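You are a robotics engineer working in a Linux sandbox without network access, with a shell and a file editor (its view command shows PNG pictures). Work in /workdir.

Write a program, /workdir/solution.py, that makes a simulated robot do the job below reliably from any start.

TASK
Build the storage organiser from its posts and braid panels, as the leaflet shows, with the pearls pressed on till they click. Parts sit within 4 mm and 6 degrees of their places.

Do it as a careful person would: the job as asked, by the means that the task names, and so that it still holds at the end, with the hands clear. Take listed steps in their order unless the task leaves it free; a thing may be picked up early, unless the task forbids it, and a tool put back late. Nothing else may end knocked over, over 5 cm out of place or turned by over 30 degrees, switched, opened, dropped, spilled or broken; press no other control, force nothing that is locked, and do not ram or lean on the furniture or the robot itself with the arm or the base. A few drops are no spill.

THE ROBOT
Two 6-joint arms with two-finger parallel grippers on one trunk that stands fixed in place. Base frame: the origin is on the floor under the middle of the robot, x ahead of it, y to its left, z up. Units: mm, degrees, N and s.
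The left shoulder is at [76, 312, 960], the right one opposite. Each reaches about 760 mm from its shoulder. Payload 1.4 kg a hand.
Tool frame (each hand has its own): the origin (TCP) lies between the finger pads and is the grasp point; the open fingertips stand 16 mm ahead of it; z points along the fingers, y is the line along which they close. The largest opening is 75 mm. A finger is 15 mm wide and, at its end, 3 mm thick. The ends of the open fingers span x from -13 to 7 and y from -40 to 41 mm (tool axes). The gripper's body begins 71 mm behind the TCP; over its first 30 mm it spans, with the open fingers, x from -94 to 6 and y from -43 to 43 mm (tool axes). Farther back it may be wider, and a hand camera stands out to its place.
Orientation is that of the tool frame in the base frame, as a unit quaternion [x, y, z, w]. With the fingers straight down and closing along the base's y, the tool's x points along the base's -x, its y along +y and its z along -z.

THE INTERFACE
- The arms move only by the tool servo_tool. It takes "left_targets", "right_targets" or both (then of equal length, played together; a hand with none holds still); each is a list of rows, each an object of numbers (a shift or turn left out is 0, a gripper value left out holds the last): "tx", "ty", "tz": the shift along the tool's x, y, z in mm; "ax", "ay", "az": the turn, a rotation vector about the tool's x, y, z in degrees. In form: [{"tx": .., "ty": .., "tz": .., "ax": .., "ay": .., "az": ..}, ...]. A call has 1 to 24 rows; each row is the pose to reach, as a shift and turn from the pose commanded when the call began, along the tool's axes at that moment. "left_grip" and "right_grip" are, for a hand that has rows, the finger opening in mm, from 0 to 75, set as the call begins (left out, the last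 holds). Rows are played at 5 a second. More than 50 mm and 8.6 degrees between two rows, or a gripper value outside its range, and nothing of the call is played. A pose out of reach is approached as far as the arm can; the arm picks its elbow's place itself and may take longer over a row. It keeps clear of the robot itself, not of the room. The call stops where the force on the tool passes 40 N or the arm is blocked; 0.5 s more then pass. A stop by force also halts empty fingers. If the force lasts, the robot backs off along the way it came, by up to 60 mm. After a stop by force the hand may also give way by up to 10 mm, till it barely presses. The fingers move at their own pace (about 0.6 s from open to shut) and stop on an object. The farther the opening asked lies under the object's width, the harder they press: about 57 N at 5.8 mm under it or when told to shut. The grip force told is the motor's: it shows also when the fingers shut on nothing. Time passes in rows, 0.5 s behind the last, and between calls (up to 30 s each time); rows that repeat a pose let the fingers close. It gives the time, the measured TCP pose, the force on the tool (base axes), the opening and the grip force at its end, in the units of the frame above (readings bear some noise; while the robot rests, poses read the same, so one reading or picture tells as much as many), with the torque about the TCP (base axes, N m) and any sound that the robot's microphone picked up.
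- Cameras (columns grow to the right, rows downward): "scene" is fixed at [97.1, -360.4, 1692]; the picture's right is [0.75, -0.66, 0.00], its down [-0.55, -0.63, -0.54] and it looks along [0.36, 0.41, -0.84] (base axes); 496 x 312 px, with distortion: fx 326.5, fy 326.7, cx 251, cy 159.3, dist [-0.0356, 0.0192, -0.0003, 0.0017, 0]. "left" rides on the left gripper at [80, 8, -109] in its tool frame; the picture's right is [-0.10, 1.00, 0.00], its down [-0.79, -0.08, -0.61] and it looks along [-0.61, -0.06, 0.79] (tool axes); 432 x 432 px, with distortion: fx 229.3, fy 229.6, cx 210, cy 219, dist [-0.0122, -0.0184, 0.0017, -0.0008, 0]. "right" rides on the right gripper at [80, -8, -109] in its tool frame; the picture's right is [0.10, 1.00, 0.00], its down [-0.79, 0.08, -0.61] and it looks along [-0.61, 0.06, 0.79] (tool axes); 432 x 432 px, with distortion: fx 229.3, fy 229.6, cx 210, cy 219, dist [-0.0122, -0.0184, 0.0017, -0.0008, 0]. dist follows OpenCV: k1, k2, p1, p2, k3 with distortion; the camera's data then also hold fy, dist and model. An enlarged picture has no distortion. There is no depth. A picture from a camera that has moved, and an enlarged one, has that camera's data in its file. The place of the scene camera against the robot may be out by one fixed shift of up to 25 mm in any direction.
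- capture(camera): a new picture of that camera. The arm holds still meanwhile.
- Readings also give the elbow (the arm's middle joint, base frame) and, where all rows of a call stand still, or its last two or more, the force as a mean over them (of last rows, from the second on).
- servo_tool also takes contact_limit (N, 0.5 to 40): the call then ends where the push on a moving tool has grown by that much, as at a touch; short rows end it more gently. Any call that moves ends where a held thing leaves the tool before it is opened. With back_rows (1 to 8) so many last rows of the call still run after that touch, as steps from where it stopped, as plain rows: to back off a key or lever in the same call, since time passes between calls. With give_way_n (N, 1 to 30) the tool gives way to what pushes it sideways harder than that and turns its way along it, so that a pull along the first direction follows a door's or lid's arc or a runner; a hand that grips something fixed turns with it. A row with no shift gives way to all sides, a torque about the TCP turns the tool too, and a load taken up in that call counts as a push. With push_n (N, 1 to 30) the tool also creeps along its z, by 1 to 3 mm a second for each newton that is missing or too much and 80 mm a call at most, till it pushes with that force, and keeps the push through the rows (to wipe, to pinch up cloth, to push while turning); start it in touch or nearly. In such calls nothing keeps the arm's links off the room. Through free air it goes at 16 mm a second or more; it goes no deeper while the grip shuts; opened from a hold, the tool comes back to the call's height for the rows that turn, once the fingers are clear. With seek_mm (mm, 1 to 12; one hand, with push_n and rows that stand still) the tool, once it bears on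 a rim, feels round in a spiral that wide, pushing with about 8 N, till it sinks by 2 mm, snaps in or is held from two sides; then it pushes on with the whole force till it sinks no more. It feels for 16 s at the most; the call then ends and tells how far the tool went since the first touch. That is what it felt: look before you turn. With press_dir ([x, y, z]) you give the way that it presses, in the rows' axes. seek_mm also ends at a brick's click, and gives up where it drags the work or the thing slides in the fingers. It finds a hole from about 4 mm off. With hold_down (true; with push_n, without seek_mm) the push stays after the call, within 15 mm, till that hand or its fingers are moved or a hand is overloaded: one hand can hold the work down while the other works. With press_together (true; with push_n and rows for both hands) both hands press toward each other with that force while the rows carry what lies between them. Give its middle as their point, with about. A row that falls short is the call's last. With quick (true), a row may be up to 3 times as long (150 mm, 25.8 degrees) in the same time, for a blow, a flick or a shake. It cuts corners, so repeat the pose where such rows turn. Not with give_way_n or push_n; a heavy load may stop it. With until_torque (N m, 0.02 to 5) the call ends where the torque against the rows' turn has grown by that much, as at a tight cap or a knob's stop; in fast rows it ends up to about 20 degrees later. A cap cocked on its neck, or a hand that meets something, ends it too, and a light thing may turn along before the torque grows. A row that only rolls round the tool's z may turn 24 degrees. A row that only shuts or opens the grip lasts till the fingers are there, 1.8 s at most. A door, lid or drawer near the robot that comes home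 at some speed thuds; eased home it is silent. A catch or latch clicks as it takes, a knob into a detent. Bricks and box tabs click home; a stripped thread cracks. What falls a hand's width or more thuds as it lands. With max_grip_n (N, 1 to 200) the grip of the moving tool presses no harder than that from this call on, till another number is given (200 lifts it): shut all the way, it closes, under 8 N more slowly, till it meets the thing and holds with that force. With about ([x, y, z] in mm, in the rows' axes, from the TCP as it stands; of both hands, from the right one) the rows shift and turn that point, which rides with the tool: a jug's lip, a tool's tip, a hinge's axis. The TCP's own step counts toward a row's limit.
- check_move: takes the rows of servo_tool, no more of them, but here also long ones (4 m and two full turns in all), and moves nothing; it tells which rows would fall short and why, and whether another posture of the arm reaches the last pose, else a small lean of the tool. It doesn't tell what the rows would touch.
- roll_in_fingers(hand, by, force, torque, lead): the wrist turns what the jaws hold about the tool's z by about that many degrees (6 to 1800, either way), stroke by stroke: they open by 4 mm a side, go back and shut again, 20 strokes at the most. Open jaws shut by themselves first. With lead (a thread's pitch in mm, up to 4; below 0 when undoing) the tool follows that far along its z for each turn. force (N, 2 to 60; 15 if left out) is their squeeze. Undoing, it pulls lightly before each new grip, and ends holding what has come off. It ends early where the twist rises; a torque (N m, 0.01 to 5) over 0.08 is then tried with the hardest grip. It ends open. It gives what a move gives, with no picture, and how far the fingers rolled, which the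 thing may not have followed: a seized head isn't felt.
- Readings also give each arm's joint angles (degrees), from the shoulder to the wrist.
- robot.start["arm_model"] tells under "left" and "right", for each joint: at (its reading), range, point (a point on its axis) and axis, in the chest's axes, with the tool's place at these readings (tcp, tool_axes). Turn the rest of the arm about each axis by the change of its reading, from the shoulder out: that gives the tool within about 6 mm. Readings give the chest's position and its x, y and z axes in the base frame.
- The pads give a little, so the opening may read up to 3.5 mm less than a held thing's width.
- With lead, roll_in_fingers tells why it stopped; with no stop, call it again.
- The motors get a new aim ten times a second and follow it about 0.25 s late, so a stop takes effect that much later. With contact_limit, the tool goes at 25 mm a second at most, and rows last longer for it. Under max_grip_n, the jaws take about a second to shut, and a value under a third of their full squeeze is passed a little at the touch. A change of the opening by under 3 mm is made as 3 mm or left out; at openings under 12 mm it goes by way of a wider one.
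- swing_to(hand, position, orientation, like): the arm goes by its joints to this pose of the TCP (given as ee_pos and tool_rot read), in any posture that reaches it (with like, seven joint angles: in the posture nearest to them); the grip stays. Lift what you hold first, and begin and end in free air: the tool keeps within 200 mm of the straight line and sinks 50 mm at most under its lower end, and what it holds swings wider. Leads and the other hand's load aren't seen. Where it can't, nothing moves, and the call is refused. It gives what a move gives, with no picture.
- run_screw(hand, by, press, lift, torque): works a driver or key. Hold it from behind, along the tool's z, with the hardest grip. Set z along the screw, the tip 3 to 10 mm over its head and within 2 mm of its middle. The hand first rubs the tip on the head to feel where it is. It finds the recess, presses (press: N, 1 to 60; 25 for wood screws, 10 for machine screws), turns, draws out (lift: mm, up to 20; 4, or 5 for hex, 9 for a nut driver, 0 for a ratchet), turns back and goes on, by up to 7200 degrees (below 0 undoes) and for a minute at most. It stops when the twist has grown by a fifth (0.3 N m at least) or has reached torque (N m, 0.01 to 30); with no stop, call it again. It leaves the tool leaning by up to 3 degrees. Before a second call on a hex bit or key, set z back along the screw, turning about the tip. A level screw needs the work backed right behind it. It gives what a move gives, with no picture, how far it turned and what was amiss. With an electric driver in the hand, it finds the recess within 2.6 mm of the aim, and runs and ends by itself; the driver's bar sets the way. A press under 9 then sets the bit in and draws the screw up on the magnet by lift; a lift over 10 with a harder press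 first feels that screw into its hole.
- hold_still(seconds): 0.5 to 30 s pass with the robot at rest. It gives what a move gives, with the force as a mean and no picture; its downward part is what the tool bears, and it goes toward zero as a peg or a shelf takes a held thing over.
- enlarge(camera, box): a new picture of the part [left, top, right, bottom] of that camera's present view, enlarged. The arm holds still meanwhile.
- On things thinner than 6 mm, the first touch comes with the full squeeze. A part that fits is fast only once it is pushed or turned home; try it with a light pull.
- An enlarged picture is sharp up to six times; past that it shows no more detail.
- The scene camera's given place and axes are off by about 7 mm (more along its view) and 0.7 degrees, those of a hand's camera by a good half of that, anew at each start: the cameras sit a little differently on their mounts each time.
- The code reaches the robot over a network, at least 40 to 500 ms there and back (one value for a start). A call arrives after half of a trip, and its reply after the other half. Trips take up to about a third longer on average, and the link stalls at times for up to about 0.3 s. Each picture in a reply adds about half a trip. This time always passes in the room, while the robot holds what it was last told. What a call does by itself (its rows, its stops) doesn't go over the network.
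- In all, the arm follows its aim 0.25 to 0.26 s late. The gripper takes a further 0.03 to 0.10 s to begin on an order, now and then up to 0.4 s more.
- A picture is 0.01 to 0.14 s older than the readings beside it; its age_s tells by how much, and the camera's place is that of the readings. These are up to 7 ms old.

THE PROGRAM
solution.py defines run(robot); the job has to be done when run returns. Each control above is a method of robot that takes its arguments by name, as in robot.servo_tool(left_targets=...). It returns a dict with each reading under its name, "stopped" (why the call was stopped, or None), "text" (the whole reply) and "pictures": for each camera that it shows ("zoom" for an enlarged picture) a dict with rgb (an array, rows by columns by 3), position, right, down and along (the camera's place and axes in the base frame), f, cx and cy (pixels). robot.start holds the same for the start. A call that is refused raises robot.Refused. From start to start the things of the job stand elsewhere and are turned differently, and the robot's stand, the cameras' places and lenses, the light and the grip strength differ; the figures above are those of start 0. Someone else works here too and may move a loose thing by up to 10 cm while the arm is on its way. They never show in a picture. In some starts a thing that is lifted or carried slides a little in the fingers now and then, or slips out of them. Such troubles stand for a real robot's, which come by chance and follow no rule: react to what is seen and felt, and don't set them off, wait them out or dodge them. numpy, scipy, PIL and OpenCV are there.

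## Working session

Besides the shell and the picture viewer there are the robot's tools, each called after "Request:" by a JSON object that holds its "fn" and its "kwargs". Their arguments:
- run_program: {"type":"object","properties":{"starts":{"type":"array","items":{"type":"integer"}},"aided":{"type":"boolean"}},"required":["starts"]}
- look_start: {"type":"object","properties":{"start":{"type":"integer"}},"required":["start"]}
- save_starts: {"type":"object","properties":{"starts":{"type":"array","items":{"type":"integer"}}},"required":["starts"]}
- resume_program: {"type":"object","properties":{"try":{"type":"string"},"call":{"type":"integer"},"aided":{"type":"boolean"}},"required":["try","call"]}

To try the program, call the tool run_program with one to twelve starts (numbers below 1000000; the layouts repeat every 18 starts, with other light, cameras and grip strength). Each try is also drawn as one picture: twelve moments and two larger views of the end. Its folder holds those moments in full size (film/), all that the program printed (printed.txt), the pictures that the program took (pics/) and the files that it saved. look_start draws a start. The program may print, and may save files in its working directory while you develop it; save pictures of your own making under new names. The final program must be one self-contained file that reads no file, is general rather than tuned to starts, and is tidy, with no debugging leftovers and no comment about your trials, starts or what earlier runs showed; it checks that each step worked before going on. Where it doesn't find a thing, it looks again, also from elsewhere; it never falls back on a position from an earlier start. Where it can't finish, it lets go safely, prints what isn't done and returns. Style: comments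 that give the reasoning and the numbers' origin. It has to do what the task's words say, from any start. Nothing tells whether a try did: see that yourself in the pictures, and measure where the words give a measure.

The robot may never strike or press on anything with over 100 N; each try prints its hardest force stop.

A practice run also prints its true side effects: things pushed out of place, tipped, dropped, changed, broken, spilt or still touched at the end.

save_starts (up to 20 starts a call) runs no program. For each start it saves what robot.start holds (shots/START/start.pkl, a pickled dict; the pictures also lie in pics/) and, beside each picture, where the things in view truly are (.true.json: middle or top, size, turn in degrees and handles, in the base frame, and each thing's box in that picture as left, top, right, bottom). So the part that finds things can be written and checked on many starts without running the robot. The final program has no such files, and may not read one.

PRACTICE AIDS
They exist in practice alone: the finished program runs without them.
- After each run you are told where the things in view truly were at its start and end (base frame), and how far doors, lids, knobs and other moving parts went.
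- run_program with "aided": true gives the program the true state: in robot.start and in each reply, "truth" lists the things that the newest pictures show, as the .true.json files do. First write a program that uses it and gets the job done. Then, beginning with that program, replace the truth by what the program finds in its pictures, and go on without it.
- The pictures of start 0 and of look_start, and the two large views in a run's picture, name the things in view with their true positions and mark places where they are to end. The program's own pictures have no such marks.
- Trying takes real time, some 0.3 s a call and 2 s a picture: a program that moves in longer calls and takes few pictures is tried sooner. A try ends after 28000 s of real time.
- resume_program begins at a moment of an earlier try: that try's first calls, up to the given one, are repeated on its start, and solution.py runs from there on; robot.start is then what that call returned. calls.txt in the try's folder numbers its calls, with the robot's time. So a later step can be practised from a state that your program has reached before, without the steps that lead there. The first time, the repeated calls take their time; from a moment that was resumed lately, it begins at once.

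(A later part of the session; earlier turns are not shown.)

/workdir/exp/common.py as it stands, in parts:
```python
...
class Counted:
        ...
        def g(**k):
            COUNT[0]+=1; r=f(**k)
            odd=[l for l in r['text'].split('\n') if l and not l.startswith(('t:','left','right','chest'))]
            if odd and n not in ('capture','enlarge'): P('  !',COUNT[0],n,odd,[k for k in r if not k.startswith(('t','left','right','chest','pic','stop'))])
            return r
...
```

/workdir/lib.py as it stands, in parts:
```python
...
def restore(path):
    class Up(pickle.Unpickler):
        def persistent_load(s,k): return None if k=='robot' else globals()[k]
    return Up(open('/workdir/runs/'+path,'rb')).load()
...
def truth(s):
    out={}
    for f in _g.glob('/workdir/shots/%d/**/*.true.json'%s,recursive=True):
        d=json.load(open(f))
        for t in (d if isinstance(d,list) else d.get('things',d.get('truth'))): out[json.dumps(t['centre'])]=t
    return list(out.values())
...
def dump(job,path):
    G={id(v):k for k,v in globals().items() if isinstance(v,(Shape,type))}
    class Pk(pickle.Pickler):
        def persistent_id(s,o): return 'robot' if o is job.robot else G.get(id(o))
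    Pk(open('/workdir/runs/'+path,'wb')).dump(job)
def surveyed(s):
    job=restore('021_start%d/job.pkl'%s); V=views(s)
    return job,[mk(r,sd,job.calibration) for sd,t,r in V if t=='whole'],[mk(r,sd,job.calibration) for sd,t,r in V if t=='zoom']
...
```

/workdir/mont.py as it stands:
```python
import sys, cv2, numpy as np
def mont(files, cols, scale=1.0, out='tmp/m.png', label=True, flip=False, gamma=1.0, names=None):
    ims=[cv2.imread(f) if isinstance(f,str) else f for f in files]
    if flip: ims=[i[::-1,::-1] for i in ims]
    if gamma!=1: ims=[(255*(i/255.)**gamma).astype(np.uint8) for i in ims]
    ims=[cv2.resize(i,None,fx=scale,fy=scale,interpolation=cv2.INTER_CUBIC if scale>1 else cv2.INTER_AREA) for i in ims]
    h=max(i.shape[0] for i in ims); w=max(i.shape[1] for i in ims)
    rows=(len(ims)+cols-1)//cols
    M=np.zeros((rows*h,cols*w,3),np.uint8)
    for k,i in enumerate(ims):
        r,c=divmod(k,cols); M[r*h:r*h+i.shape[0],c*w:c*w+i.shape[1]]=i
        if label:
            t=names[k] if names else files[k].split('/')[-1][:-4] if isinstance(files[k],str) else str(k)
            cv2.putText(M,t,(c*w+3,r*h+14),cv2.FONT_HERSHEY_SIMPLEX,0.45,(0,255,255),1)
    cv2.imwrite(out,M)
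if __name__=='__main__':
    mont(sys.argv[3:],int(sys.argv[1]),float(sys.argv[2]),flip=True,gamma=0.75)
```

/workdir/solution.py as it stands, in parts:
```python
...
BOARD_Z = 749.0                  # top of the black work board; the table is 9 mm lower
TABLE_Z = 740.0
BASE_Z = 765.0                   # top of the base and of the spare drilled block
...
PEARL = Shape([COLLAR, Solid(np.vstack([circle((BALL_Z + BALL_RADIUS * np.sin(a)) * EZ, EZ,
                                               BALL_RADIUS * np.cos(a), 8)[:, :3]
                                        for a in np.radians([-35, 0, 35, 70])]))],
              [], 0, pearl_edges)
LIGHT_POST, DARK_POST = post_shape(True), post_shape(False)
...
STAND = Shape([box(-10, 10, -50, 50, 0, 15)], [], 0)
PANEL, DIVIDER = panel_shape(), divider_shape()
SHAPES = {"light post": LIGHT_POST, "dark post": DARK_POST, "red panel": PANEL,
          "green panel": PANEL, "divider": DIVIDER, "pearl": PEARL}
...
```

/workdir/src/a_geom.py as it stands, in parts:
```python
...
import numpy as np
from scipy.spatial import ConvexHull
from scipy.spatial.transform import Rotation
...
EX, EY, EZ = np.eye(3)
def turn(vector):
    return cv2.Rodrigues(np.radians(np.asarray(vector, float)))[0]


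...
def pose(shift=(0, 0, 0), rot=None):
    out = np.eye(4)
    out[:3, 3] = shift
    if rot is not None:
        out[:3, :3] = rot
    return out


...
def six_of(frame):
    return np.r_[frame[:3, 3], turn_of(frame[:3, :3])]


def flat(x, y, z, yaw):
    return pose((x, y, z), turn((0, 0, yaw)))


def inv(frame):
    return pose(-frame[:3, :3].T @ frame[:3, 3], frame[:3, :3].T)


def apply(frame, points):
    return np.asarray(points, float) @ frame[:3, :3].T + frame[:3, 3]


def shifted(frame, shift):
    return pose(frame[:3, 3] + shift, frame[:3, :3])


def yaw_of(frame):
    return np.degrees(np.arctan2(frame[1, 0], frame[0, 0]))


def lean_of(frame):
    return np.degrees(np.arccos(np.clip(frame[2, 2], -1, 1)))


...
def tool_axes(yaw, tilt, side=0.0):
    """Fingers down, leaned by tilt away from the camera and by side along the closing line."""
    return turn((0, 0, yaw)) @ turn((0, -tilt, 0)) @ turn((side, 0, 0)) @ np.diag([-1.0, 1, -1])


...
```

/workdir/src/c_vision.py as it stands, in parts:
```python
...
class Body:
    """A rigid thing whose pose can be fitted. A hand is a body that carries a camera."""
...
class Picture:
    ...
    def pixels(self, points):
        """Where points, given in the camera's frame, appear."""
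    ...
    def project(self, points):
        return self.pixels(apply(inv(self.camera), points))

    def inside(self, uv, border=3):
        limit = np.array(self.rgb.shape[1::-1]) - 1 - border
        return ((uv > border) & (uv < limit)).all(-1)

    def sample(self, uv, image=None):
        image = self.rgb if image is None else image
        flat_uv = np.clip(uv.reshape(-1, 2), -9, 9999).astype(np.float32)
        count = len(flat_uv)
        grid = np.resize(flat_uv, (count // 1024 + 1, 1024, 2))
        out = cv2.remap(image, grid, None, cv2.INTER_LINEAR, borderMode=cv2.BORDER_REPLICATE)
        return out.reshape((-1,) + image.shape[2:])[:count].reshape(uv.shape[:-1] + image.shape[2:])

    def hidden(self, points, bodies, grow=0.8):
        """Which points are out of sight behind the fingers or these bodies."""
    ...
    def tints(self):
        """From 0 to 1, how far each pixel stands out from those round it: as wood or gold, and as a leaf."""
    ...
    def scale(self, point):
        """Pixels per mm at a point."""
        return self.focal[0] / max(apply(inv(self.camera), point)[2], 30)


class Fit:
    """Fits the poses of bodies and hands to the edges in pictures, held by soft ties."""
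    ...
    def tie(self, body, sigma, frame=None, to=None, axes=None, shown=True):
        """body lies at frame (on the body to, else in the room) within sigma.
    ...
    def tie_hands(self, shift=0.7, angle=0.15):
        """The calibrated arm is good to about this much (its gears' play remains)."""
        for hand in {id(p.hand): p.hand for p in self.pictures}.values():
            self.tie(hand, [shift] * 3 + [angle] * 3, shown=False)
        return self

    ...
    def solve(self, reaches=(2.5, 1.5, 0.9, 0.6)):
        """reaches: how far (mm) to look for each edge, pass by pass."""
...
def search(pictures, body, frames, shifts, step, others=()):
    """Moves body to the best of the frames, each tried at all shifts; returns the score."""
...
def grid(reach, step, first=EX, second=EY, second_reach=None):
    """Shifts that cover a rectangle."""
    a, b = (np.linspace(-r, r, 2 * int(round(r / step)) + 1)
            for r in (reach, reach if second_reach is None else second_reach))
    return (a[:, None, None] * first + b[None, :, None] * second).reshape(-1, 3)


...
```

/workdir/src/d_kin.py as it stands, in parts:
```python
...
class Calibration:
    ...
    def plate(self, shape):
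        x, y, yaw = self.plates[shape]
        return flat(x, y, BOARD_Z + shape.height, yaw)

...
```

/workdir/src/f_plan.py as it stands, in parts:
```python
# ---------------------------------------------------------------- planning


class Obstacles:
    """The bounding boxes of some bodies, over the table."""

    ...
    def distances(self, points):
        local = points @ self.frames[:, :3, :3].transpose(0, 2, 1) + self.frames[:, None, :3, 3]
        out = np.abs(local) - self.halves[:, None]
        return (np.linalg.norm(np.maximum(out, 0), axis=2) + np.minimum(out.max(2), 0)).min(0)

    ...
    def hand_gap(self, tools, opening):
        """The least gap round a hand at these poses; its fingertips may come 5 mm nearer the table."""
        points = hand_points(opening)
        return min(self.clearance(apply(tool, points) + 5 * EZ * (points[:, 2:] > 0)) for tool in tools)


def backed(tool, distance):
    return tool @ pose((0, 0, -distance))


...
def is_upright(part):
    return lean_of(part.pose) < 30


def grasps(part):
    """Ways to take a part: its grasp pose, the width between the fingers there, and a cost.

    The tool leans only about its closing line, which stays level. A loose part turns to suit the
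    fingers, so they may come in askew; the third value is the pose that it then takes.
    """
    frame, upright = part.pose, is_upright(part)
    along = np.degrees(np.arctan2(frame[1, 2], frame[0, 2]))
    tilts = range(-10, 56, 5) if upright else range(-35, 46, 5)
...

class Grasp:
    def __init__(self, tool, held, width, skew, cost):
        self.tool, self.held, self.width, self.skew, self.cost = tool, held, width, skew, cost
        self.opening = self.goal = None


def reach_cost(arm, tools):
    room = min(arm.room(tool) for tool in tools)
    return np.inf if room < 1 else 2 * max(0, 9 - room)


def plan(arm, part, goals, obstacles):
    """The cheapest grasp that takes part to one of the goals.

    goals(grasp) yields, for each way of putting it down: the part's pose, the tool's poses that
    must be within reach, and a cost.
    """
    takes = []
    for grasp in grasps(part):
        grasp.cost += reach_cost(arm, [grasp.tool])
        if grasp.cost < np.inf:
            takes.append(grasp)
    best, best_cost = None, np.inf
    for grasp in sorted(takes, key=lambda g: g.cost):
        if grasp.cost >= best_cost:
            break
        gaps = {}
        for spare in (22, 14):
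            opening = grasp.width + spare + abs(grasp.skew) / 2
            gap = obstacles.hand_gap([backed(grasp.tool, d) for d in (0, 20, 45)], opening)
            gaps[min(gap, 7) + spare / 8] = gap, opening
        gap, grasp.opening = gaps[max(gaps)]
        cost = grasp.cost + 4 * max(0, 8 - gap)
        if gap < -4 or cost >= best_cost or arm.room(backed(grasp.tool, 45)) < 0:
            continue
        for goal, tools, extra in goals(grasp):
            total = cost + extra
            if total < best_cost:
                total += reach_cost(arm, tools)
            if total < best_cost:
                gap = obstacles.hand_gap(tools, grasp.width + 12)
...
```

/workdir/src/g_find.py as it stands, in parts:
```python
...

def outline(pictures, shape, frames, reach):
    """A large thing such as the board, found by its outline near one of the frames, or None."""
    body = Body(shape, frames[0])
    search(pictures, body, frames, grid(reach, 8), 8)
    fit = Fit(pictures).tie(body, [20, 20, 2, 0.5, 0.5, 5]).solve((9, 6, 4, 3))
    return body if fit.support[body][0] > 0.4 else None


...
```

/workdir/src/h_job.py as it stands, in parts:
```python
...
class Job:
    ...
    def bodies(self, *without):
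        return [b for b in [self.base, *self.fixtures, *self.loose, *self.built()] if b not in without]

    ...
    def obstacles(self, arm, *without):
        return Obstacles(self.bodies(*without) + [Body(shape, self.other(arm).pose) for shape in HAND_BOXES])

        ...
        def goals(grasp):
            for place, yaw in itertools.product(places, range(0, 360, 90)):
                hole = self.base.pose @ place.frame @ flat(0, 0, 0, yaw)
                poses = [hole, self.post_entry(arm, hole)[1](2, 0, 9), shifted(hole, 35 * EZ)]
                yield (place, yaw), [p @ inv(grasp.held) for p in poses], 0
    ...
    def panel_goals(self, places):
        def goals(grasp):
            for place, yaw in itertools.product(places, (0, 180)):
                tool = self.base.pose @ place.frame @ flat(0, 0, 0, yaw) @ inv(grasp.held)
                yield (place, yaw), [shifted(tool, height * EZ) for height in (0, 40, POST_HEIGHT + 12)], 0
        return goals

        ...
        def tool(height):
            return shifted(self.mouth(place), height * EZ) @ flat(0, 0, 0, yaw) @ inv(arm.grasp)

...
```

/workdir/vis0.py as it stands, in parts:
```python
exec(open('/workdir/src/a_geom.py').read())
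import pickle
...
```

View /workdir/tmp/m.png

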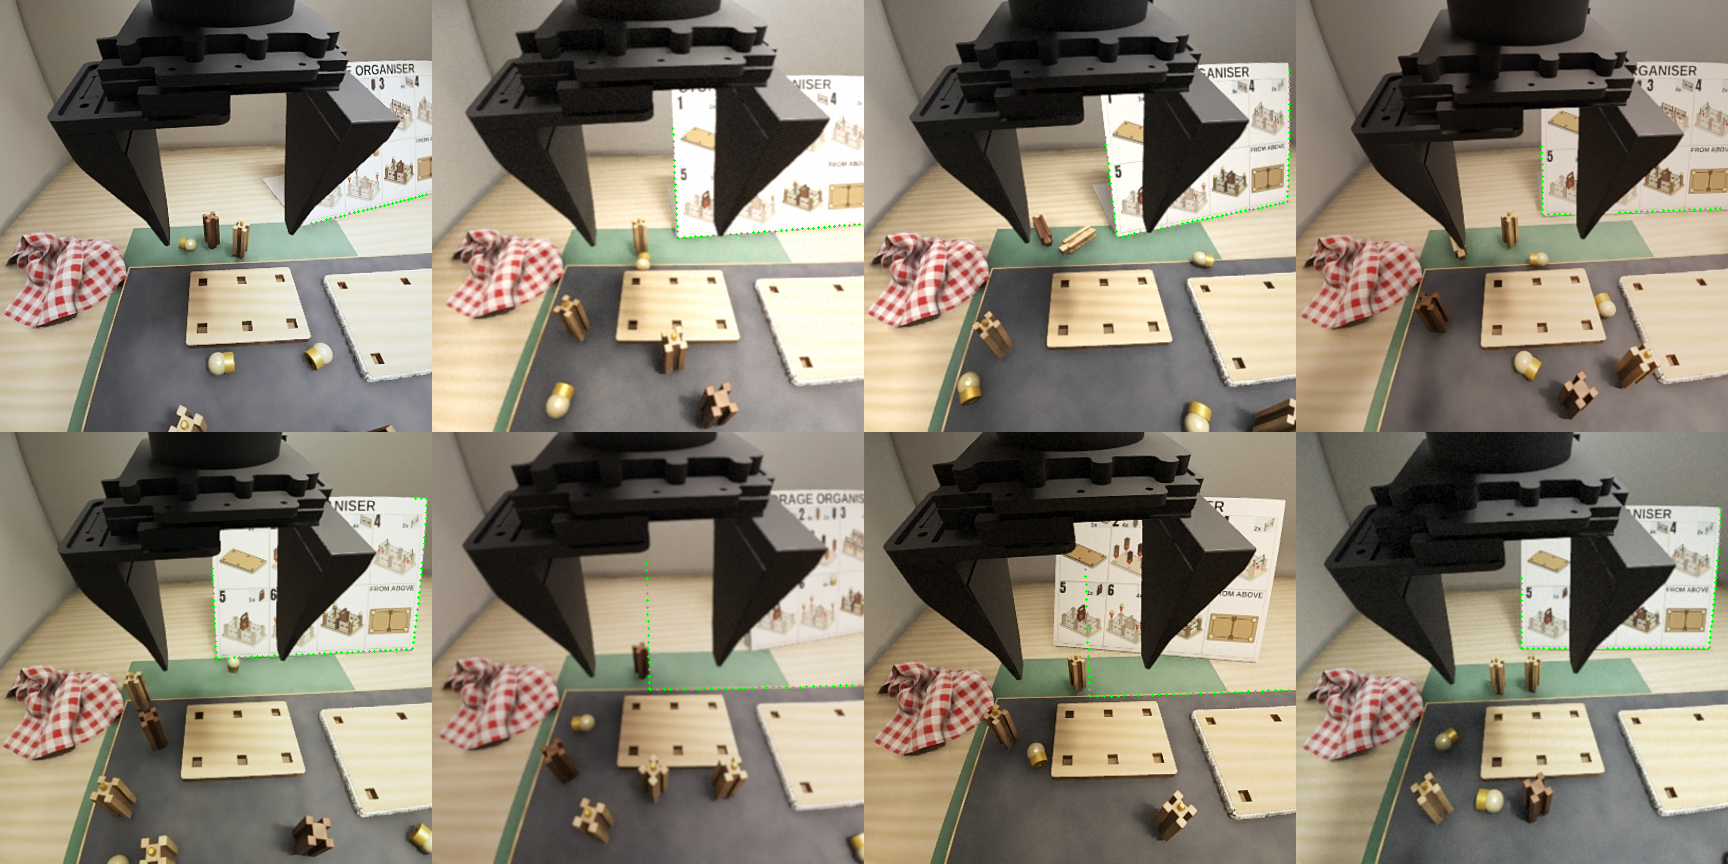

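```bash
cd /workdir; python3 - <<'E'
p='src/g_find.py'; s=open(p).read()
s=s[:s.index('def outline(')]
s+='''def outline(pictures, shape, frames, shifts):
    """A large thing such as the board, found by its outline, or None."""
    body = Body(shape, frames[0])
    search(pictures, body, frames, shifts, 10)
    fit = Fit(pictures).tie(body, [20, 20, 2, 0.5, 0.5, 5]).solve((9, 6, 4, 3))
    return body if fit.support[body][0] > 0.4 else None


def ground(plates, point):
    """The height of whatever lies under a point."""
    return max([TABLE_Z] + [plate.pose[2, 3] for plate in plates
                            if (np.abs(apply(inv(plate.pose), point)[:2]) < plate.shape.half[:2]).all()])


def votes(pictures, points, others=()):
    """The tints of points in the room, over all pictures that show them. Only what is really there agrees."""
    total, weights = np.zeros((len(points), 2)), np.full(len(points), 0.3)
    for picture in pictures:
        local = apply(inv(picture.camera), points)
        uv = picture.pixels(local)
        seen = picture.inside(uv) & (local[:, 2] > 30)
        if seen.any():
            seen[seen] = ~picture.hidden(points[seen], others, 4)
            weight = seen * np.minimum(picture.focal[0] / np.linalg.norm(local, axis=1), 1.2) ** 2
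            total += weight[:, None] * picture.sample(uv, picture.tints())
            weights += weight
    return (total / weights[:, None]) ** 2


WARM, LEAF = 0, 1
# Per shape: its tint, points that have it, and the turns (degrees) to try when it stands and when it lies.
LOOKS = {DARK_POST: (WARM, [(0, 0, z) for z in (-2, 18, 40, 60)], range(0, 90, 15), range(0, 360, 10)),
         PEARL: (WARM, [(0, 0, 5)], [0], range(0, 360, 24)),
         PANEL: (LEAF, [(0, y, 32) for y in (-22, -14, 14, 22)], range(0, 180, 10), range(0, 180, 10)),
         DIVIDER: (WARM, [(0, y, z) for y in (-29, 29) for z in (25, 60, 95)], range(0, 180, 10), range(0, 360, 10))}


def candidates(pictures, shape, lean, spot, level):
    """Poses at which a shape would rest on this level, cover a spot and agree best with the tints."""
    tint, marks, *turns = LOOKS[shape]
    half = np.abs(turn((0, lean, 0))) @ shape.half
    cover = grid(half[0] + 6, max(4, half.max() / 9), second_reach=half[1] + 4)
    frames = [flat(*spot[:2], level + half[2], yaw) for yaw in turns[lean > 0]]
    shifts = np.array([cover @ frame[:3, :3].T for frame in frames])
    frames = [frame @ pose(rot=turn((0, lean, 0))) @ pose(-shape.centre) for frame in frames]
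    points = np.array([apply(frame, marks) for frame in frames])[:, None] + shifts[:, :, None]
    match = np.sqrt(votes(pictures, points.reshape(-1, 3))[:, tint]).reshape(points.shape[:-1]).mean(2) ** 2
    best = match.max(1)
    chosen = np.argsort(-best)[:6 if half.max() > 2 * half[:2].min() + 25 or lean and shape is not PEARL else None]
    return [shifted(frames[k], shifts[k, match[k].argmax()]) for k in chosen
            if best[k] > max(0.8 * best.max(), (0.27, 0.08)[tint])]


def clearest(pictures, spot, others):
    """The six pictures that show a spot largest and least hidden."""
    points = spot + np.outer([0, 12, 25], EZ)
    pictures = [p for p in pictures if p.inside(p.project(points), 8).any()]
    sizes = [p.scale(spot) * np.mean(p.inside(p.project(points), 8) & ~p.hidden(points, others)) for p in pictures]
    return [pictures[k] for k in np.argsort(sizes)[:-7:-1] if sizes[k] > 0]


def settle(pictures, part, others):
    """Fits a resting part to several pictures; returns the share of its edges that they bear out."""
    own = [copy.copy(picture) for picture in pictures]
    for picture in own:
        picture.hand = copy.copy(picture.hand)
    level = inv(part.pose) @ pose(apply(part.pose, part.shape.centre))
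    # A panel's rows of rope look alike, so its height is not left to the fit.
    height = 0.1 if part.shape is PANEL else 2
    fit = Fit(own, others).tie_hands(1, 0.2).tie(part, [9, 9, height, 0.5, 0.5, 20], axes=level)
    share, count = fit.solve((4, 2.5, 1.5, 1)).support[part]
    return count / (count / max(share, 0.01) + 15 * len(pictures))


def identify(pictures, spot, ways, levels, others):
    """The part that best explains a tinted spot, or None; ways are pairs of a shape and its lean."""
    found, known = [], Obstacles(others)
    for (shape, lean), level in itertools.product(ways, levels):
        frames = [frame for frame in candidates(pictures, shape, lean, spot, level)
                  if known.distances(apply(frame, LOOKS[shape][1])).min() > 0]
        if frames:
            body = Body(shape, frames[0])
            found.append((search(pictures[:4], body, frames, grid(9, 2.25), 3, others), body))
    found.sort(key=lambda entry: -entry[0])
    found = [(settle(pictures, body, others), body) for score, body in found[:3] if score > max(0.2, 0.75 * found[0][0])]
    share, body = max(found, key=lambda entry: entry[0], default=(0, None))
    DEBUG[:] = found
    if share > 0.5 and known.distances(apply(body.pose, LOOKS[body.shape][1])).min() > 2:
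        return body
    return None


def colours(pictures, part, marks, others):
    """Red over green and green over blue (as logarithms) at points of a part, in each picture that shows them."""
    points, seen = apply(part.pose, marks), [(99, 99, 99)]
    for picture in pictures:
        uv = picture.project(points)
        seen += list(picture.sample(uv)[picture.inside(uv) & ~picture.hidden(points, others)])
    return -np.diff(np.log(np.array(seen) + 10))


def shade(pictures, part, others):
    """Above zero for a light post or a red panel, below it for a dark post or a green panel."""
    if part.shape is PANEL:
        face = colours(pictures, part, grid(28, 2, EY, EZ, 10) + 32 * EZ, others)
        return np.percentile(face[:, 0], (4, 96)).sum() - 0.15
    # Light wood is yellower than dark wood, and the stud is gold.
    wood, stud = (np.median(np.diff(colours(pictures, part, np.outer(heights, EZ), others)))
                  for heights in (range(5, 64, 6), (69, 71, 73)))
    return wood + stud / 2 - 0.1


KINDS = {DARK_POST: ("dark post", "light post"), PANEL: ("green panel", "red panel"),
         PEARL: ("pearl",), DIVIDER: ("divider",)}


def detect(pictures, wanted, area, plates, known):
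    """Looks over an area (level points) for parts of the wanted kinds; returns them and any new stands."""
    parts, stands = [], []
    for tint, height, fallen in ((WARM, 8, False), (LEAF, 33, False), (LEAF, 6, True), (WARM, 8, True)):
        spots = area * (1, 1, 0) + (BOARD_Z + height) * EZ
        score = None
        while True:
            ways = [(shape, lean) for shape, kinds in KINDS.items() for lean in (0, 90)
                    if sum(map(wanted.count, kinds)) > sum(part.shape is shape for part in parts)
                    and fallen == (lean > 0 and shape in (PANEL, DIVIDER)) and (tint == WARM or shape is PANEL)]
            if not ways:
                break
            others = known + parts + stands
            if score is None:
                score = votes(pictures, spots)[:, tint]
                spots, score = spots[score > 0.1], score[score > 0.1]
                near = cKDTree(spots).query_ball_point(spots, 6.5)
                score = np.array([score[k].sum() / 9 for k in near]) * (Obstacles(others).distances(spots) > 6)
            if not len(score) or score.max() < 0.12:
                break
            spot = spots[score.argmax()]
            score[np.linalg.norm(spots - spot, axis=1) < 16] = 0
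            clear = clearest(pictures, spot, others)
            part = identify(clear, spot, ways, {ground(plates, spot + d) for d in grid(8, 8)}, others)
            DEBUG2.append((tint, height, spot, part, [(round(float(a), 2), KINDS[b.shape][0][:5], int(lean_of(b.pose) > 45)) for a, b in DEBUG]))
            if part:
                part.shade = shade(clear, part, others) if len(KINDS[part.shape]) > 1 else 0
                parts.append(part)
                new = [part]
                if part.shape in (PANEL, DIVIDER) and is_upright(part) and Obstacles(others).distances(part.pose[None, :3, 3] + 5 * EZ) > 3:
                    stands.append(Body(STAND, part.pose))
                    new.append(stands[-1])
                # What lies behind the new part only seemed tinted.
                behind = (score > 0.12) & (np.linalg.norm(spots - spot, axis=1) < 170)
                score[behind] = np.minimum(score[behind], votes(pictures, spots[behind], others + new)[:, tint])
                score[Obstacles(new).distances(spots) < 8] = 0
    for shape, kinds in KINDS.items():
        alike = sorted((part for part in parts if part.shape is shape), key=lambda part: part.shade)
        first = np.clip(sum(part.shade < 0 for part in alike), len(alike) - wanted.count(kinds[-1]), wanted.count(kinds[0]))
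        for index, part in enumerate(alike):
            part.kind = kinds[0 if index < first else -1]
            part.shape = SHAPES[part.kind]
    return parts, stands


DEBUG, DEBUG2 = [], []
'''
open(p,'w').write(s)
p='src/a_geom.py'; s=open(p).read()
s=s.replace("import ConvexHull","import ConvexHull, cKDTree")
open(p,'w').write(s)
E
cat > tmp/v5.py <<'E'
from lib import *
import sys,time
cv2.setNumThreads(1)
for s in map(int,sys.argv[1:]):
    job,W,Z=surveyed(s); b=job.base.pose; t0=time.time()
    board=outline(W,BOARD,[b@flat(0,0,-16,y) for y in (0,-3,3)],grid(100,10))
    leaf=outline(W,LEAFLET,[b@flat(230,0,-19,y)@pose(rot=turn((0,30,0))) for y in range(-18,19,6)],grid(70,10,second_reach=220))
    print(s,six_of(inv(b)@board.pose).round(1),six_of(inv(b)@leaf.pose).round(1),round(time.time()-t0)); board.pose[2,3]=BOARD_Z
    plates=[board,job.base]+job.fixtures; known=plates[1:]+[leaf]; DEBUG2.clear()
    parts,stands=detect(W+Z,[p.kind for p in job.places],apply(b,grid(280,4,second_reach=470)),plates,known)
    T=truth(s); off=b[:3,3]-[t['centre'] for t in T if 'base' in t['name']][0]; off[2]=0
    out=[]
    for p in parts:
        c=apply(p.pose,p.shape.centre)-off; t=min(T,key=lambda t:np.linalg.norm(t['centre']-c)); e=c-t['centre']
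        ok=np.linalg.norm(e)<25
        if not ok and p.kind=='pearl': out.append('pearl?%s'%c.round().astype(int).tolist()); continue
        bad=not ok or np.abs(e).max()>3.5 or (t['tilt']>45)!=(lean_of(p.pose)>45) or ('corner' in t['name'])!=(p.kind=='light post')
        out.append('%s%.1f'%(p.kind[0],p.shade)+(' BAD%s'%e.round().tolist() if bad else '')+(' yaw %d/%d'%(t['yaw'],np.degrees(np.arctan2(p.pose[1,2],p.pose[0,2]))) if t['tilt']>45 else ''))
    print('  ',len(parts),len(stands),'time',round(time.time()-t0),'tries',len(DEBUG2),out)
    print('   low',sorted(max(d[4])[0] for d in DEBUG2 if d[3])[:4],'fails',sorted([max(d[4]) for d in DEBUG2 if not d[3] and d[4]])[::-1][:4])
    job.loose=parts; job.fixtures+=[board,leaf]+stands; job.board=board; dump(job,'021_start%d/job2.pkl'%s)
E
(python3 tmp/v5.py 4 7 1 8 > tmp/o1.txt &  python3 tmp/v5.py 3 13 9 15 > tmp/o2.txt; wait); cat tmp/o1.txt tmp/o2.txt
```

```text
4 [-42.2   1.6 -18.7  -0.1   1.   -0. ] [223.5   7.6 -19.   -3.4  29.2  11.8] 3
   17 7 time 16 tries 17 ['pearl?[439, 517, 759]', 'pearl?[605, 181, 762]', 'p0.0 yaw -122/147', 'd-0.1 yaw 113/22', 'p0.0 yaw -178/92', 'l0.3', 'l0.2 yaw -140/-50', 'l0.4', 'r1.4 BAD[7.0, 1.0, -0.0]', 'l0.3', 'd-0.1', 'g-1.1', 'r1.0', 'd0.0', 'g-1.1 BAD[7.0, 2.0, -0.0]', 'r0.9', 'r1.5']
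   low [0.55, 0.56, 0.57, 0.6] fails []
7 [-42.    0.8 -19.1  -0.2   1.2   0. ] [237.4   8.6 -18.6   0.3  29.4  -1.1] 3
   17 7 time 18 tries 21 ['pearl?[359, 224, 760]', 'p0.0 yaw -7/-98', 'l0.3', 'l0.3', 'l0.4', 'p0.0 yaw -117/152', 'pearl?[426, 107, 760]', 'r1.1', 'd-0.2', 'd0.0', 'g-0.7', 'r0.6', 'g-0.7', 'l0.1 yaw 111/20', 'd-0.2', 'r1.1', 'r0.7']
   low [0.5, 0.54, 0.56, 0.56] fails [(0.32, 'green', 0), (0.32, 'dark ', 1)]
1 [-42.2   1.9 -18.9  -0.2   1.   -0. ] [252.4 -90.9 -19.1  -4.   29.1  13.9] 3
   17 7 time 17 tries 17 ['pearl?[461, 266, 759]', 'l0.4', 'l0.3', 'p0.0 yaw 155/-114', 'pearl?[459, 387, 760]', 'l0.3', 'd-0.1', 'p0.0 yaw 75/-15', 'l0.3', 'd0.0', 'r1.6', 'd-0.1', 'g-1.3 BAD[5.0, 2.0, -0.0]', 'r1.1', 'g-1.2', 'r1.1', 'r1.7']
   low [0.54, 0.59, 0.61, 0.64] fails []
8 [-42.    1.3 -19.   -0.2   1.    0. ] [213.   70.1 -19.1  -0.3  29.2   0.1] 3
   17 7 time 19 tries 17 ['pearl?[390, 439, 759]', 'p0.0 yaw 119/29', 'p0.0 yaw -52/-141', 'l0.4', 'l0.4', 'l0.5', 'd0.0', 'l0.4', 'd-0.0', 'r1.4', 'pearl?[687, 298, 755]', 'g-1.1', 'r1.3', 'g-0.9', 'r0.8', 'd-0.0', 'r1.6']
   low [0.57, 0.61, 0.62, 0.63] fails []
3 [-46.2   1.  -18.5  -0.4  -0.   -0.3] [198.6  24.7 -18.8  -1.4  29.7   4.2] 4
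   17 7 time 23 tries 18 ['p0.0 yaw 151/61', 'l0.3', 'l0.3', 'l0.4', 'pearl?[405, 231, 760]', 'p0.0 yaw -101/169', 'l0.3', 'd0.0', 'd-0.1', 'r1.5', 'd-0.1', 'g-1.2', 'r1.4', 'r1.1', 'g-1.3', 'pearl?[659, 400, 761]', 'r1.6']
   low [0.52, 0.56, 0.57, 0.57] fails [(0.45, 'dark ', 0)]
13 [-42.1   1.  -18.9  -0.1   1.    0. ] [221.4 146.6 -19.5   2.6  29.9  -9.2] 4
   17 7 time 23 tries 24 ['pearl?[510, 403, 760]', 'l0.5', 'p0.0 yaw -55/-145', 'pearl?[261, 302, 751]', 'd0.0', 'l0.4', 'l0.3', 'l0.4', 'r1.6', 'r1.1', 'g-1.1', 'g-1.1', 'r1.7', 'd-0.1', 'd-0.0', 'r1.1', 'p0.0']
   low [0.56, 0.59, 0.59, 0.59] fails [(0.39, 'pearl', 1)]
9 [-41.9   1.6 -19.2  -0.1   1.    0. ] [ 252.5 -127.2  -18.1   -3.3   29.9   10.8] 3
   16 7 time 33 tries 36 ['p0.0 yaw -134/135', 'p0.0 yaw 9/-81', 'l0.3', 'pearl?[333, 7, 760]', 'l0.3', 'l0.3', 'l0.3', 'd-0.1 BAD[7.0, -1.0, -4.0]', 'd0.0', 'r1.7', 'd-0.2', 'g-1.2', 'r1.2', 'r1.6', 'g-1.2', 'r1.0']
   low [0.57, 0.58, 0.59, 0.61] fails [(0.5, 'pearl', 1), (0.49, 'pearl', 1), (0.47, 'pearl', 1), (0.47, 'pearl', 1)]
15 [-42.    1.5 -19.   -0.2   0.9   0. ] [243.8  53.8 -18.    0.9  29.8  -3.1] 4
   17 7 time 17 tries 17 ['p0.0 yaw 104/13', 'p0.0 yaw -74/-164', 'p0.0 yaw -9/-98', 'l0.4 BAD[0.0, 61.0, -2.0]', 'l0.4', 'l0.4', 'pearl?[588, 386, 759]', 'l0.4', 'r1.2', 'g-0.8', 'd-0.1', 'd0.0', 'd0.0', 'r1.0', 'g-1.0', 'r0.7', 'r1.4']
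   low [0.54, 0.55, 0.56, 0.57] fails []
```

```bash
cd /workdir
cat > tmp/p4.py <<'E'
from lib import *
import sys,time
cv2.setNumThreads(1)
def fmt(g): return '   --    ' if not g else '%3d t%2d s%2d'%(g.cost,lean_of(g.tool@pose(rot=turn((180,0,0)))),abs(g.skew))
s=int(sys.argv[1])
for X,Y,yaw in eval(sys.argv[2]):
    job=restore('021_start%d/job2.pkl'%s); job.base.pose=flat(X,Y,BASE_Z,yaw)
    job.loose=[p for p in job.loose if p.shape in (PANEL,DIVIDER)]
    for pl in job.steps[0]: pl.part=Body(SHAPES[pl.kind],job.base.pose@pl.frame,pl.kind)
    print(s,X,Y,yaw)
    for step in job.steps[1:4]:
        for part in [p for p in job.loose if p.kind==step[0].kind]:
            print('  ',part.kind[:3],part.pose[:2,3].round(),' | '.join(fmt(plan(job.right,part,job.panel_goals([pl]),Obstacles(job.bodies(part)))) for pl in step),
              ('  L '+fmt(plan(job.left,part,job.panel_goals([step[0]]),Obstacles(job.bodies(part))))) if part.kind[0]=='g' else '')
        for pl in step: pl.part=Body(SHAPES[pl.kind],job.base.pose@pl.frame,pl.kind)
        job.loose=[p for p in job.loose if p.kind!=step[0].kind]
E
(python3 tmp/p4.py 3 "[(411,100,0),(411,70,0),(411,20,0)]" > tmp/o1.txt &  python3 tmp/p4.py 1 "[(370,100,0),(370,70,0)]" > tmp/o2.txt; python3 tmp/p4.py 15 "[(411,0,0)]" >> tmp/o2.txt; wait); cat tmp/o1.txt tmp/o2.txt
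```

```text
3 411 100 0
   red [ 568. -236.]  62 t55 s 0 |   4 t30 s 0 |   4 t30 s 0 |   0 t20 s 0 
   red [ 502. -111.]  60 t40 s 0 |   4 t29 s 0 |   4 t29 s 0 |   0 t19 s 0 
   red [ 438. -236.]  62 t54 s 0 |   4 t29 s 0 |   4 t29 s 0 |   0 t19 s 0 
   red [ 635. -110.] 117 t54 s12 |  73 t45 s18 | 117 t54 s12 |  73 t45 s18 
   gre [ 503. -236.]  54 t55 s 0 |   0 t20 s 0   L  88 t54 s12
   gre [ 569. -111.]  53 t54 s 0 |   5 t35 s 0   L  43 t54 s12
   div [ 636. -235.]  48 t54 s18 
3 411 70 0
   red [ 568. -236.]  30 t35 s 0 |   2 t25 s 0 |   2 t25 s 0 |   0 t20 s 0 
   red [ 502. -111.]  25 t35 s 0 |   2 t25 s 0 |   0 t19 s 0 |   0 t19 s 0 
   red [ 438. -236.]  27 t35 s 0 |   2 t25 s 0 |   0 t19 s 0 |   0 t19 s 0 
   red [ 635. -110.] 117 t54 s12 |  73 t45 s18 | 117 t54 s12 |  73 t45 s18 
   gre [ 503. -236.]  14 t50 s 0 |   0 t20 s 0   L    --    
   gre [ 569. -111.]  13 t50 s 0 |   5 t35 s 0   L  43 t54 s12
   div [ 636. -235.]  48 t54 s18 
3 411 20 0
   red [ 568. -236.]   5 t35 s 0 |   0 t20 s 0 |   0 t20 s 0 |   0 t20 s 0 
   red [ 502. -111.]   6 t29 s 0 |   2 t25 s 0 |   2 t25 s 0 |   2 t25 s 0 
   red [ 438. -236.]   5 t35 s 0 |   0 t19 s 0 |   0 t19 s 0 |   0 t19 s 0 
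   red [ 635. -110.] 117 t54 s12 |  73 t45 s18 | 117 t54 s12 |  73 t45 s18 
   gre [ 503. -236.]   5 t35 s 0 |   0 t20 s 0   L    --    
   gre [ 569. -111.]   5 t35 s 0 |   5 t35 s 0   L  43 t54 s12
   div [ 636. -235.]  48 t54 s18 
1 370 100 0
   red [ 516. -236.]  12 t35 s 0 |   0 t19 s 0 |   0 t19 s 0 |   0 t19 s 0 
   red [ 453. -110.]  20 t35 s 0 |   0 t20 s 0 |   2 t25 s 0 |   0 t20 s 0 
   red [ 387. -236.]  15 t35 s 0 |   0 t20 s 0 |   0 t19 s 0 |   0 t20 s 0 
   red [ 584. -111.]  50 t35 s18 |  31 t29 s18 |  31 t29 s18 |  31 t29 s18 
   gre [ 522. -109.]  29 t55 s 0 |   0 t20 s 0   L  17 t50 s 0
   gre [ 454. -236.]  26 t54 s 0 |   0 t19 s 0   L  38 t54 s 6
   div [ 585. -236.]  19 t40 s 6 
1 370 70 0
   red [ 516. -236.]   5 t35 s 0 |   0 t19 s 0 |   0 t19 s 0 |   0 t19 s 0 
   red [ 453. -110.]   5 t35 s 0 |   0 t20 s 0 |   0 t20 s 0 |   0 t20 s 0 
   red [ 387. -236.]   5 t35 s 0 |   0 t20 s 0 |   0 t20 s 0 |   0 t20 s 0 
   red [ 584. -111.]  32 t35 s18 |  31 t29 s18 |  31 t29 s18 |  31 t29 s18 
   gre [ 522. -109.]  12 t45 s 0 |   0 t20 s 0   L  17 t50 s 0
   gre [ 454. -236.]  11 t40 s 0 |   0 t19 s 0   L  38 t54 s 6
   div [ 585. -236.]  19 t40 s 6 
15 411 0 0
   red [ 567. -339.]   8 t29 s 0 |   3 t14 s 0 |   3 t14 s 0 |   3 t14 s 0 
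   red [ 502. -213.]   4 t29 s 0 |   0 t19 s 0 |   0 t19 s 0 |   0 t19 s 0 
   red [ 437. -339.]   4 t29 s 0 |   0 t19 s 0 |   0 t19 s 0 |   0 t19 s 0 
   red [ 634. -213.] 134 t54 s18 |  88 t50 s18 | 134 t54 s18 |  88 t50 s18 
   gre [ 502. -338.]   4 t29 s 0 |   0 t19 s 0   L    --    
   gre [ 568. -213.]   4 t29 s 0 |   2 t25 s 0   L    --    
   div [ 636. -338.]    --     
```

```bash
cd /workdir; cp -r src tmp/src_ctx3; python3 - <<'E'
p='src/f_plan.py'; s=open(p).read()
s=s[:s.index('def grasps(part):')]
s+='''class Grasp:
    """A way to take a part: the tool's pose, and the part's pose in the tool's frame once it is held.

    A part turns to suit the fingers, so where the reach is short they may come in askew.
    """

    def __init__(self, part, point, yaw, width, tilt, skew, side, cost):
        lying = not is_upright(part)
        centre = apply(part.pose, point) + 3 * EZ * lying
        # The fingertips end 16 mm ahead, so a lying part is taken nearer to them.
        self.tool, square_on = (backed(pose(centre, axes), 4 * lying)
                                for axes in (tool_axes(yaw + skew, tilt, side), tool_axes(yaw, tilt)))
        self.held, self.width, self.cost = inv(square_on) @ part.pose, width, cost
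        self.skew = abs(skew) + 2 * abs(side)
        self.opening = self.goal = None


def grasps(part):
    """The ways to take a part, the plainest first."""
    frame, upright = part.pose, is_upright(part)
    along = np.degrees(np.arctan2(frame[1, 2], frame[0, 2]))
    tilts, skews, sides = range(-10 if upright else -35, 56 if upright else 46, 5), (0,), (0,)
    if part.shape in (PANEL, DIVIDER):
        holds = [((0, y, part.shape.height - depth), yaw_of(frame) + k, 6, abs(y) / 4 + 14 - depth)
                 for k in (90, -90) for y in (0, -12, 12, -22, 22) for depth in (14, 7)]
        tilts, skews, sides = range(-31, 54, 7), (0, 8, 16, 24), (0, 7, -7)
    elif part.shape is PEARL and upright:
        holds = [((0, 0, 19), yaw, 23, 0) for yaw in range(0, 360, 15)]
    elif part.shape is PEARL:
        holds = [((0, 0, 16), along + k, 23, 0) for k in (0, 180)] + [((0, 0, 15), along + k, 30, 12) for k in (90, -90)]
        skews = (0, 15)
    elif upright:
        holds = [((0, 0, z), yaw_of(frame) + k, 22, (z - 46) / 2) for k in (0, 90, 180, 270) for z in (46, 55)]
        skews = (0, 12, 24)
    else:
        holds = [((0, 0, z), along + k, 22, 0) for k in (0, 180) for z in (50, 33)]
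        skews = (0, 12, 24, 34)
    ways = [(cost + 1.5 * abs(skew) + 3 * abs(side) + abs(tilt - 18) / 3, point, yaw, width, tilt, skew, side)
            for (point, yaw, width, cost), tilt, skew, side
            in itertools.product(holds, tilts, {sign * skew for skew in skews for sign in (1, -1)}, sides)]
    for cost, *way in sorted(ways):
        yield Grasp(part, *way, cost)


def reach_cost(arm, tools):
    room = np.inf
    for tool in tools:
        room = min(room, arm.room(tool))
        if room < 0.5:
            return np.inf
    return 2 * max(0, 9 - room)


def gap_cost(gap):
    return np.inf if gap < -3 else 4 * max(0, 8 - gap) + 8 * max(0, 1 - gap)


def plan(arm, part, goals, obstacles):
    """The cheapest grasp that takes part to one of the goals, or None.

    goals(grasp) yields, for each way of putting it down: what the step needs to know, the tool's
    poses on the way, and a cost. Costs are points for whatever makes a move less sure.
    """
    best, best_cost = None, np.inf
    for grasp in grasps(part):
        if grasp.cost >= best_cost - 3:
            break
        approach = [backed(grasp.tool, distance) for distance in (0, 20, APPROACH)]
        cost = grasp.cost + reach_cost(arm, [grasp.tool, approach[2], shifted(grasp.tool, 16 * EZ)])
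        if cost >= best_cost - 3:
            continue
        for spare in (22, 14):
            opening = grasp.width + spare + grasp.skew / 2
            extra = gap_cost(obstacles.hand_gap(approach, opening)) + (22 - spare)
            if spare == 22 or extra < least:
                least, grasp.opening = extra, opening
            if least < 8:
                break
        for goal, tools, extra in goals(grasp) if cost + least < best_cost else ():
            total = cost + least + extra
            if total < best_cost:
                total += reach_cost(arm, tools)
            if total < best_cost:
                total += gap_cost(obstacles.hand_gap(tools, grasp.width + 12))
            if total < best_cost:
                best, best_cost, grasp.goal = grasp, total, goal
    if best:
        best.cost = best_cost
    return best


'''
s=s.replace('''# ---------------------------------------------------------------- planning

''','''# ---------------------------------------------------------------- planning

APPROACH = 42.0      # the hand stops this far before a grasp and looks

''')
open(p,'w').write(s)
E
(time python3 tmp/p4.py 3 "[(404,70,0)]" > tmp/o1.txt &  time python3 tmp/p4.py 15 "[(404,0,0)]" > tmp/o2.txt; wait); cat tmp/o1.txt tmp/o2.txt
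```

```text
3 404 70 0
   red [ 568. -236.]  22 t39 s 0 |   3 t25 s 0 |   3 t25 s 0 |   3 t18 s 0 
   red [ 502. -111.]  20 t39 s 0 |   1 t18 s 0 |   0 t18 s 0 |   0 t18 s 0 
   red [ 438. -236.]  18 t39 s 0 |   2 t18 s 0 |   2 t18 s 0 |   0 t18 s 0 
   red [ 635. -110.]  73 t39 s30 |  53 t46 s22 |  65 t39 s30 |  53 t46 s22 
   gre [ 503. -236.]  19 t53 s 0 |   0 t18 s 0   L  93 t53 s30
   gre [ 569. -111.]  18 t46 s 0 |   9 t32 s 0   L  45 t52 s16
   div [ 636. -235.]  47 t52 s24 
15 404 0 0
   red [ 567. -339.]  16 t32 s 8 |  12 t18 s 0 |  12 t18 s 0 |  12 t18 s 0 
   red [ 502. -213.]   7 t25 s 0 |   0 t18 s 0 |   0 t18 s 0 |   0 t18 s 0 
   red [ 437. -339.]   6 t25 s 0 |   0 t18 s 0 |   0 t18 s 0 |   0 t18 s 0 
   red [ 634. -213.]  62 t39 s30 |  56 t46 s22 |  62 t39 s30 |  56 t46 s22 
   gre [ 502. -338.]   7 t25 s 0 |   0 t18 s 0   L    --    
   gre [ 568. -213.]   9 t32 s 0 |  10 t18 s 0   L    --    
   div [ 636. -338.]  52 t52 s24 
real	0m21.057s
user	0m20.903s
sys	0m0.076s

real	0m21.963s
user	0m21.760s
sys	0m0.077s
```

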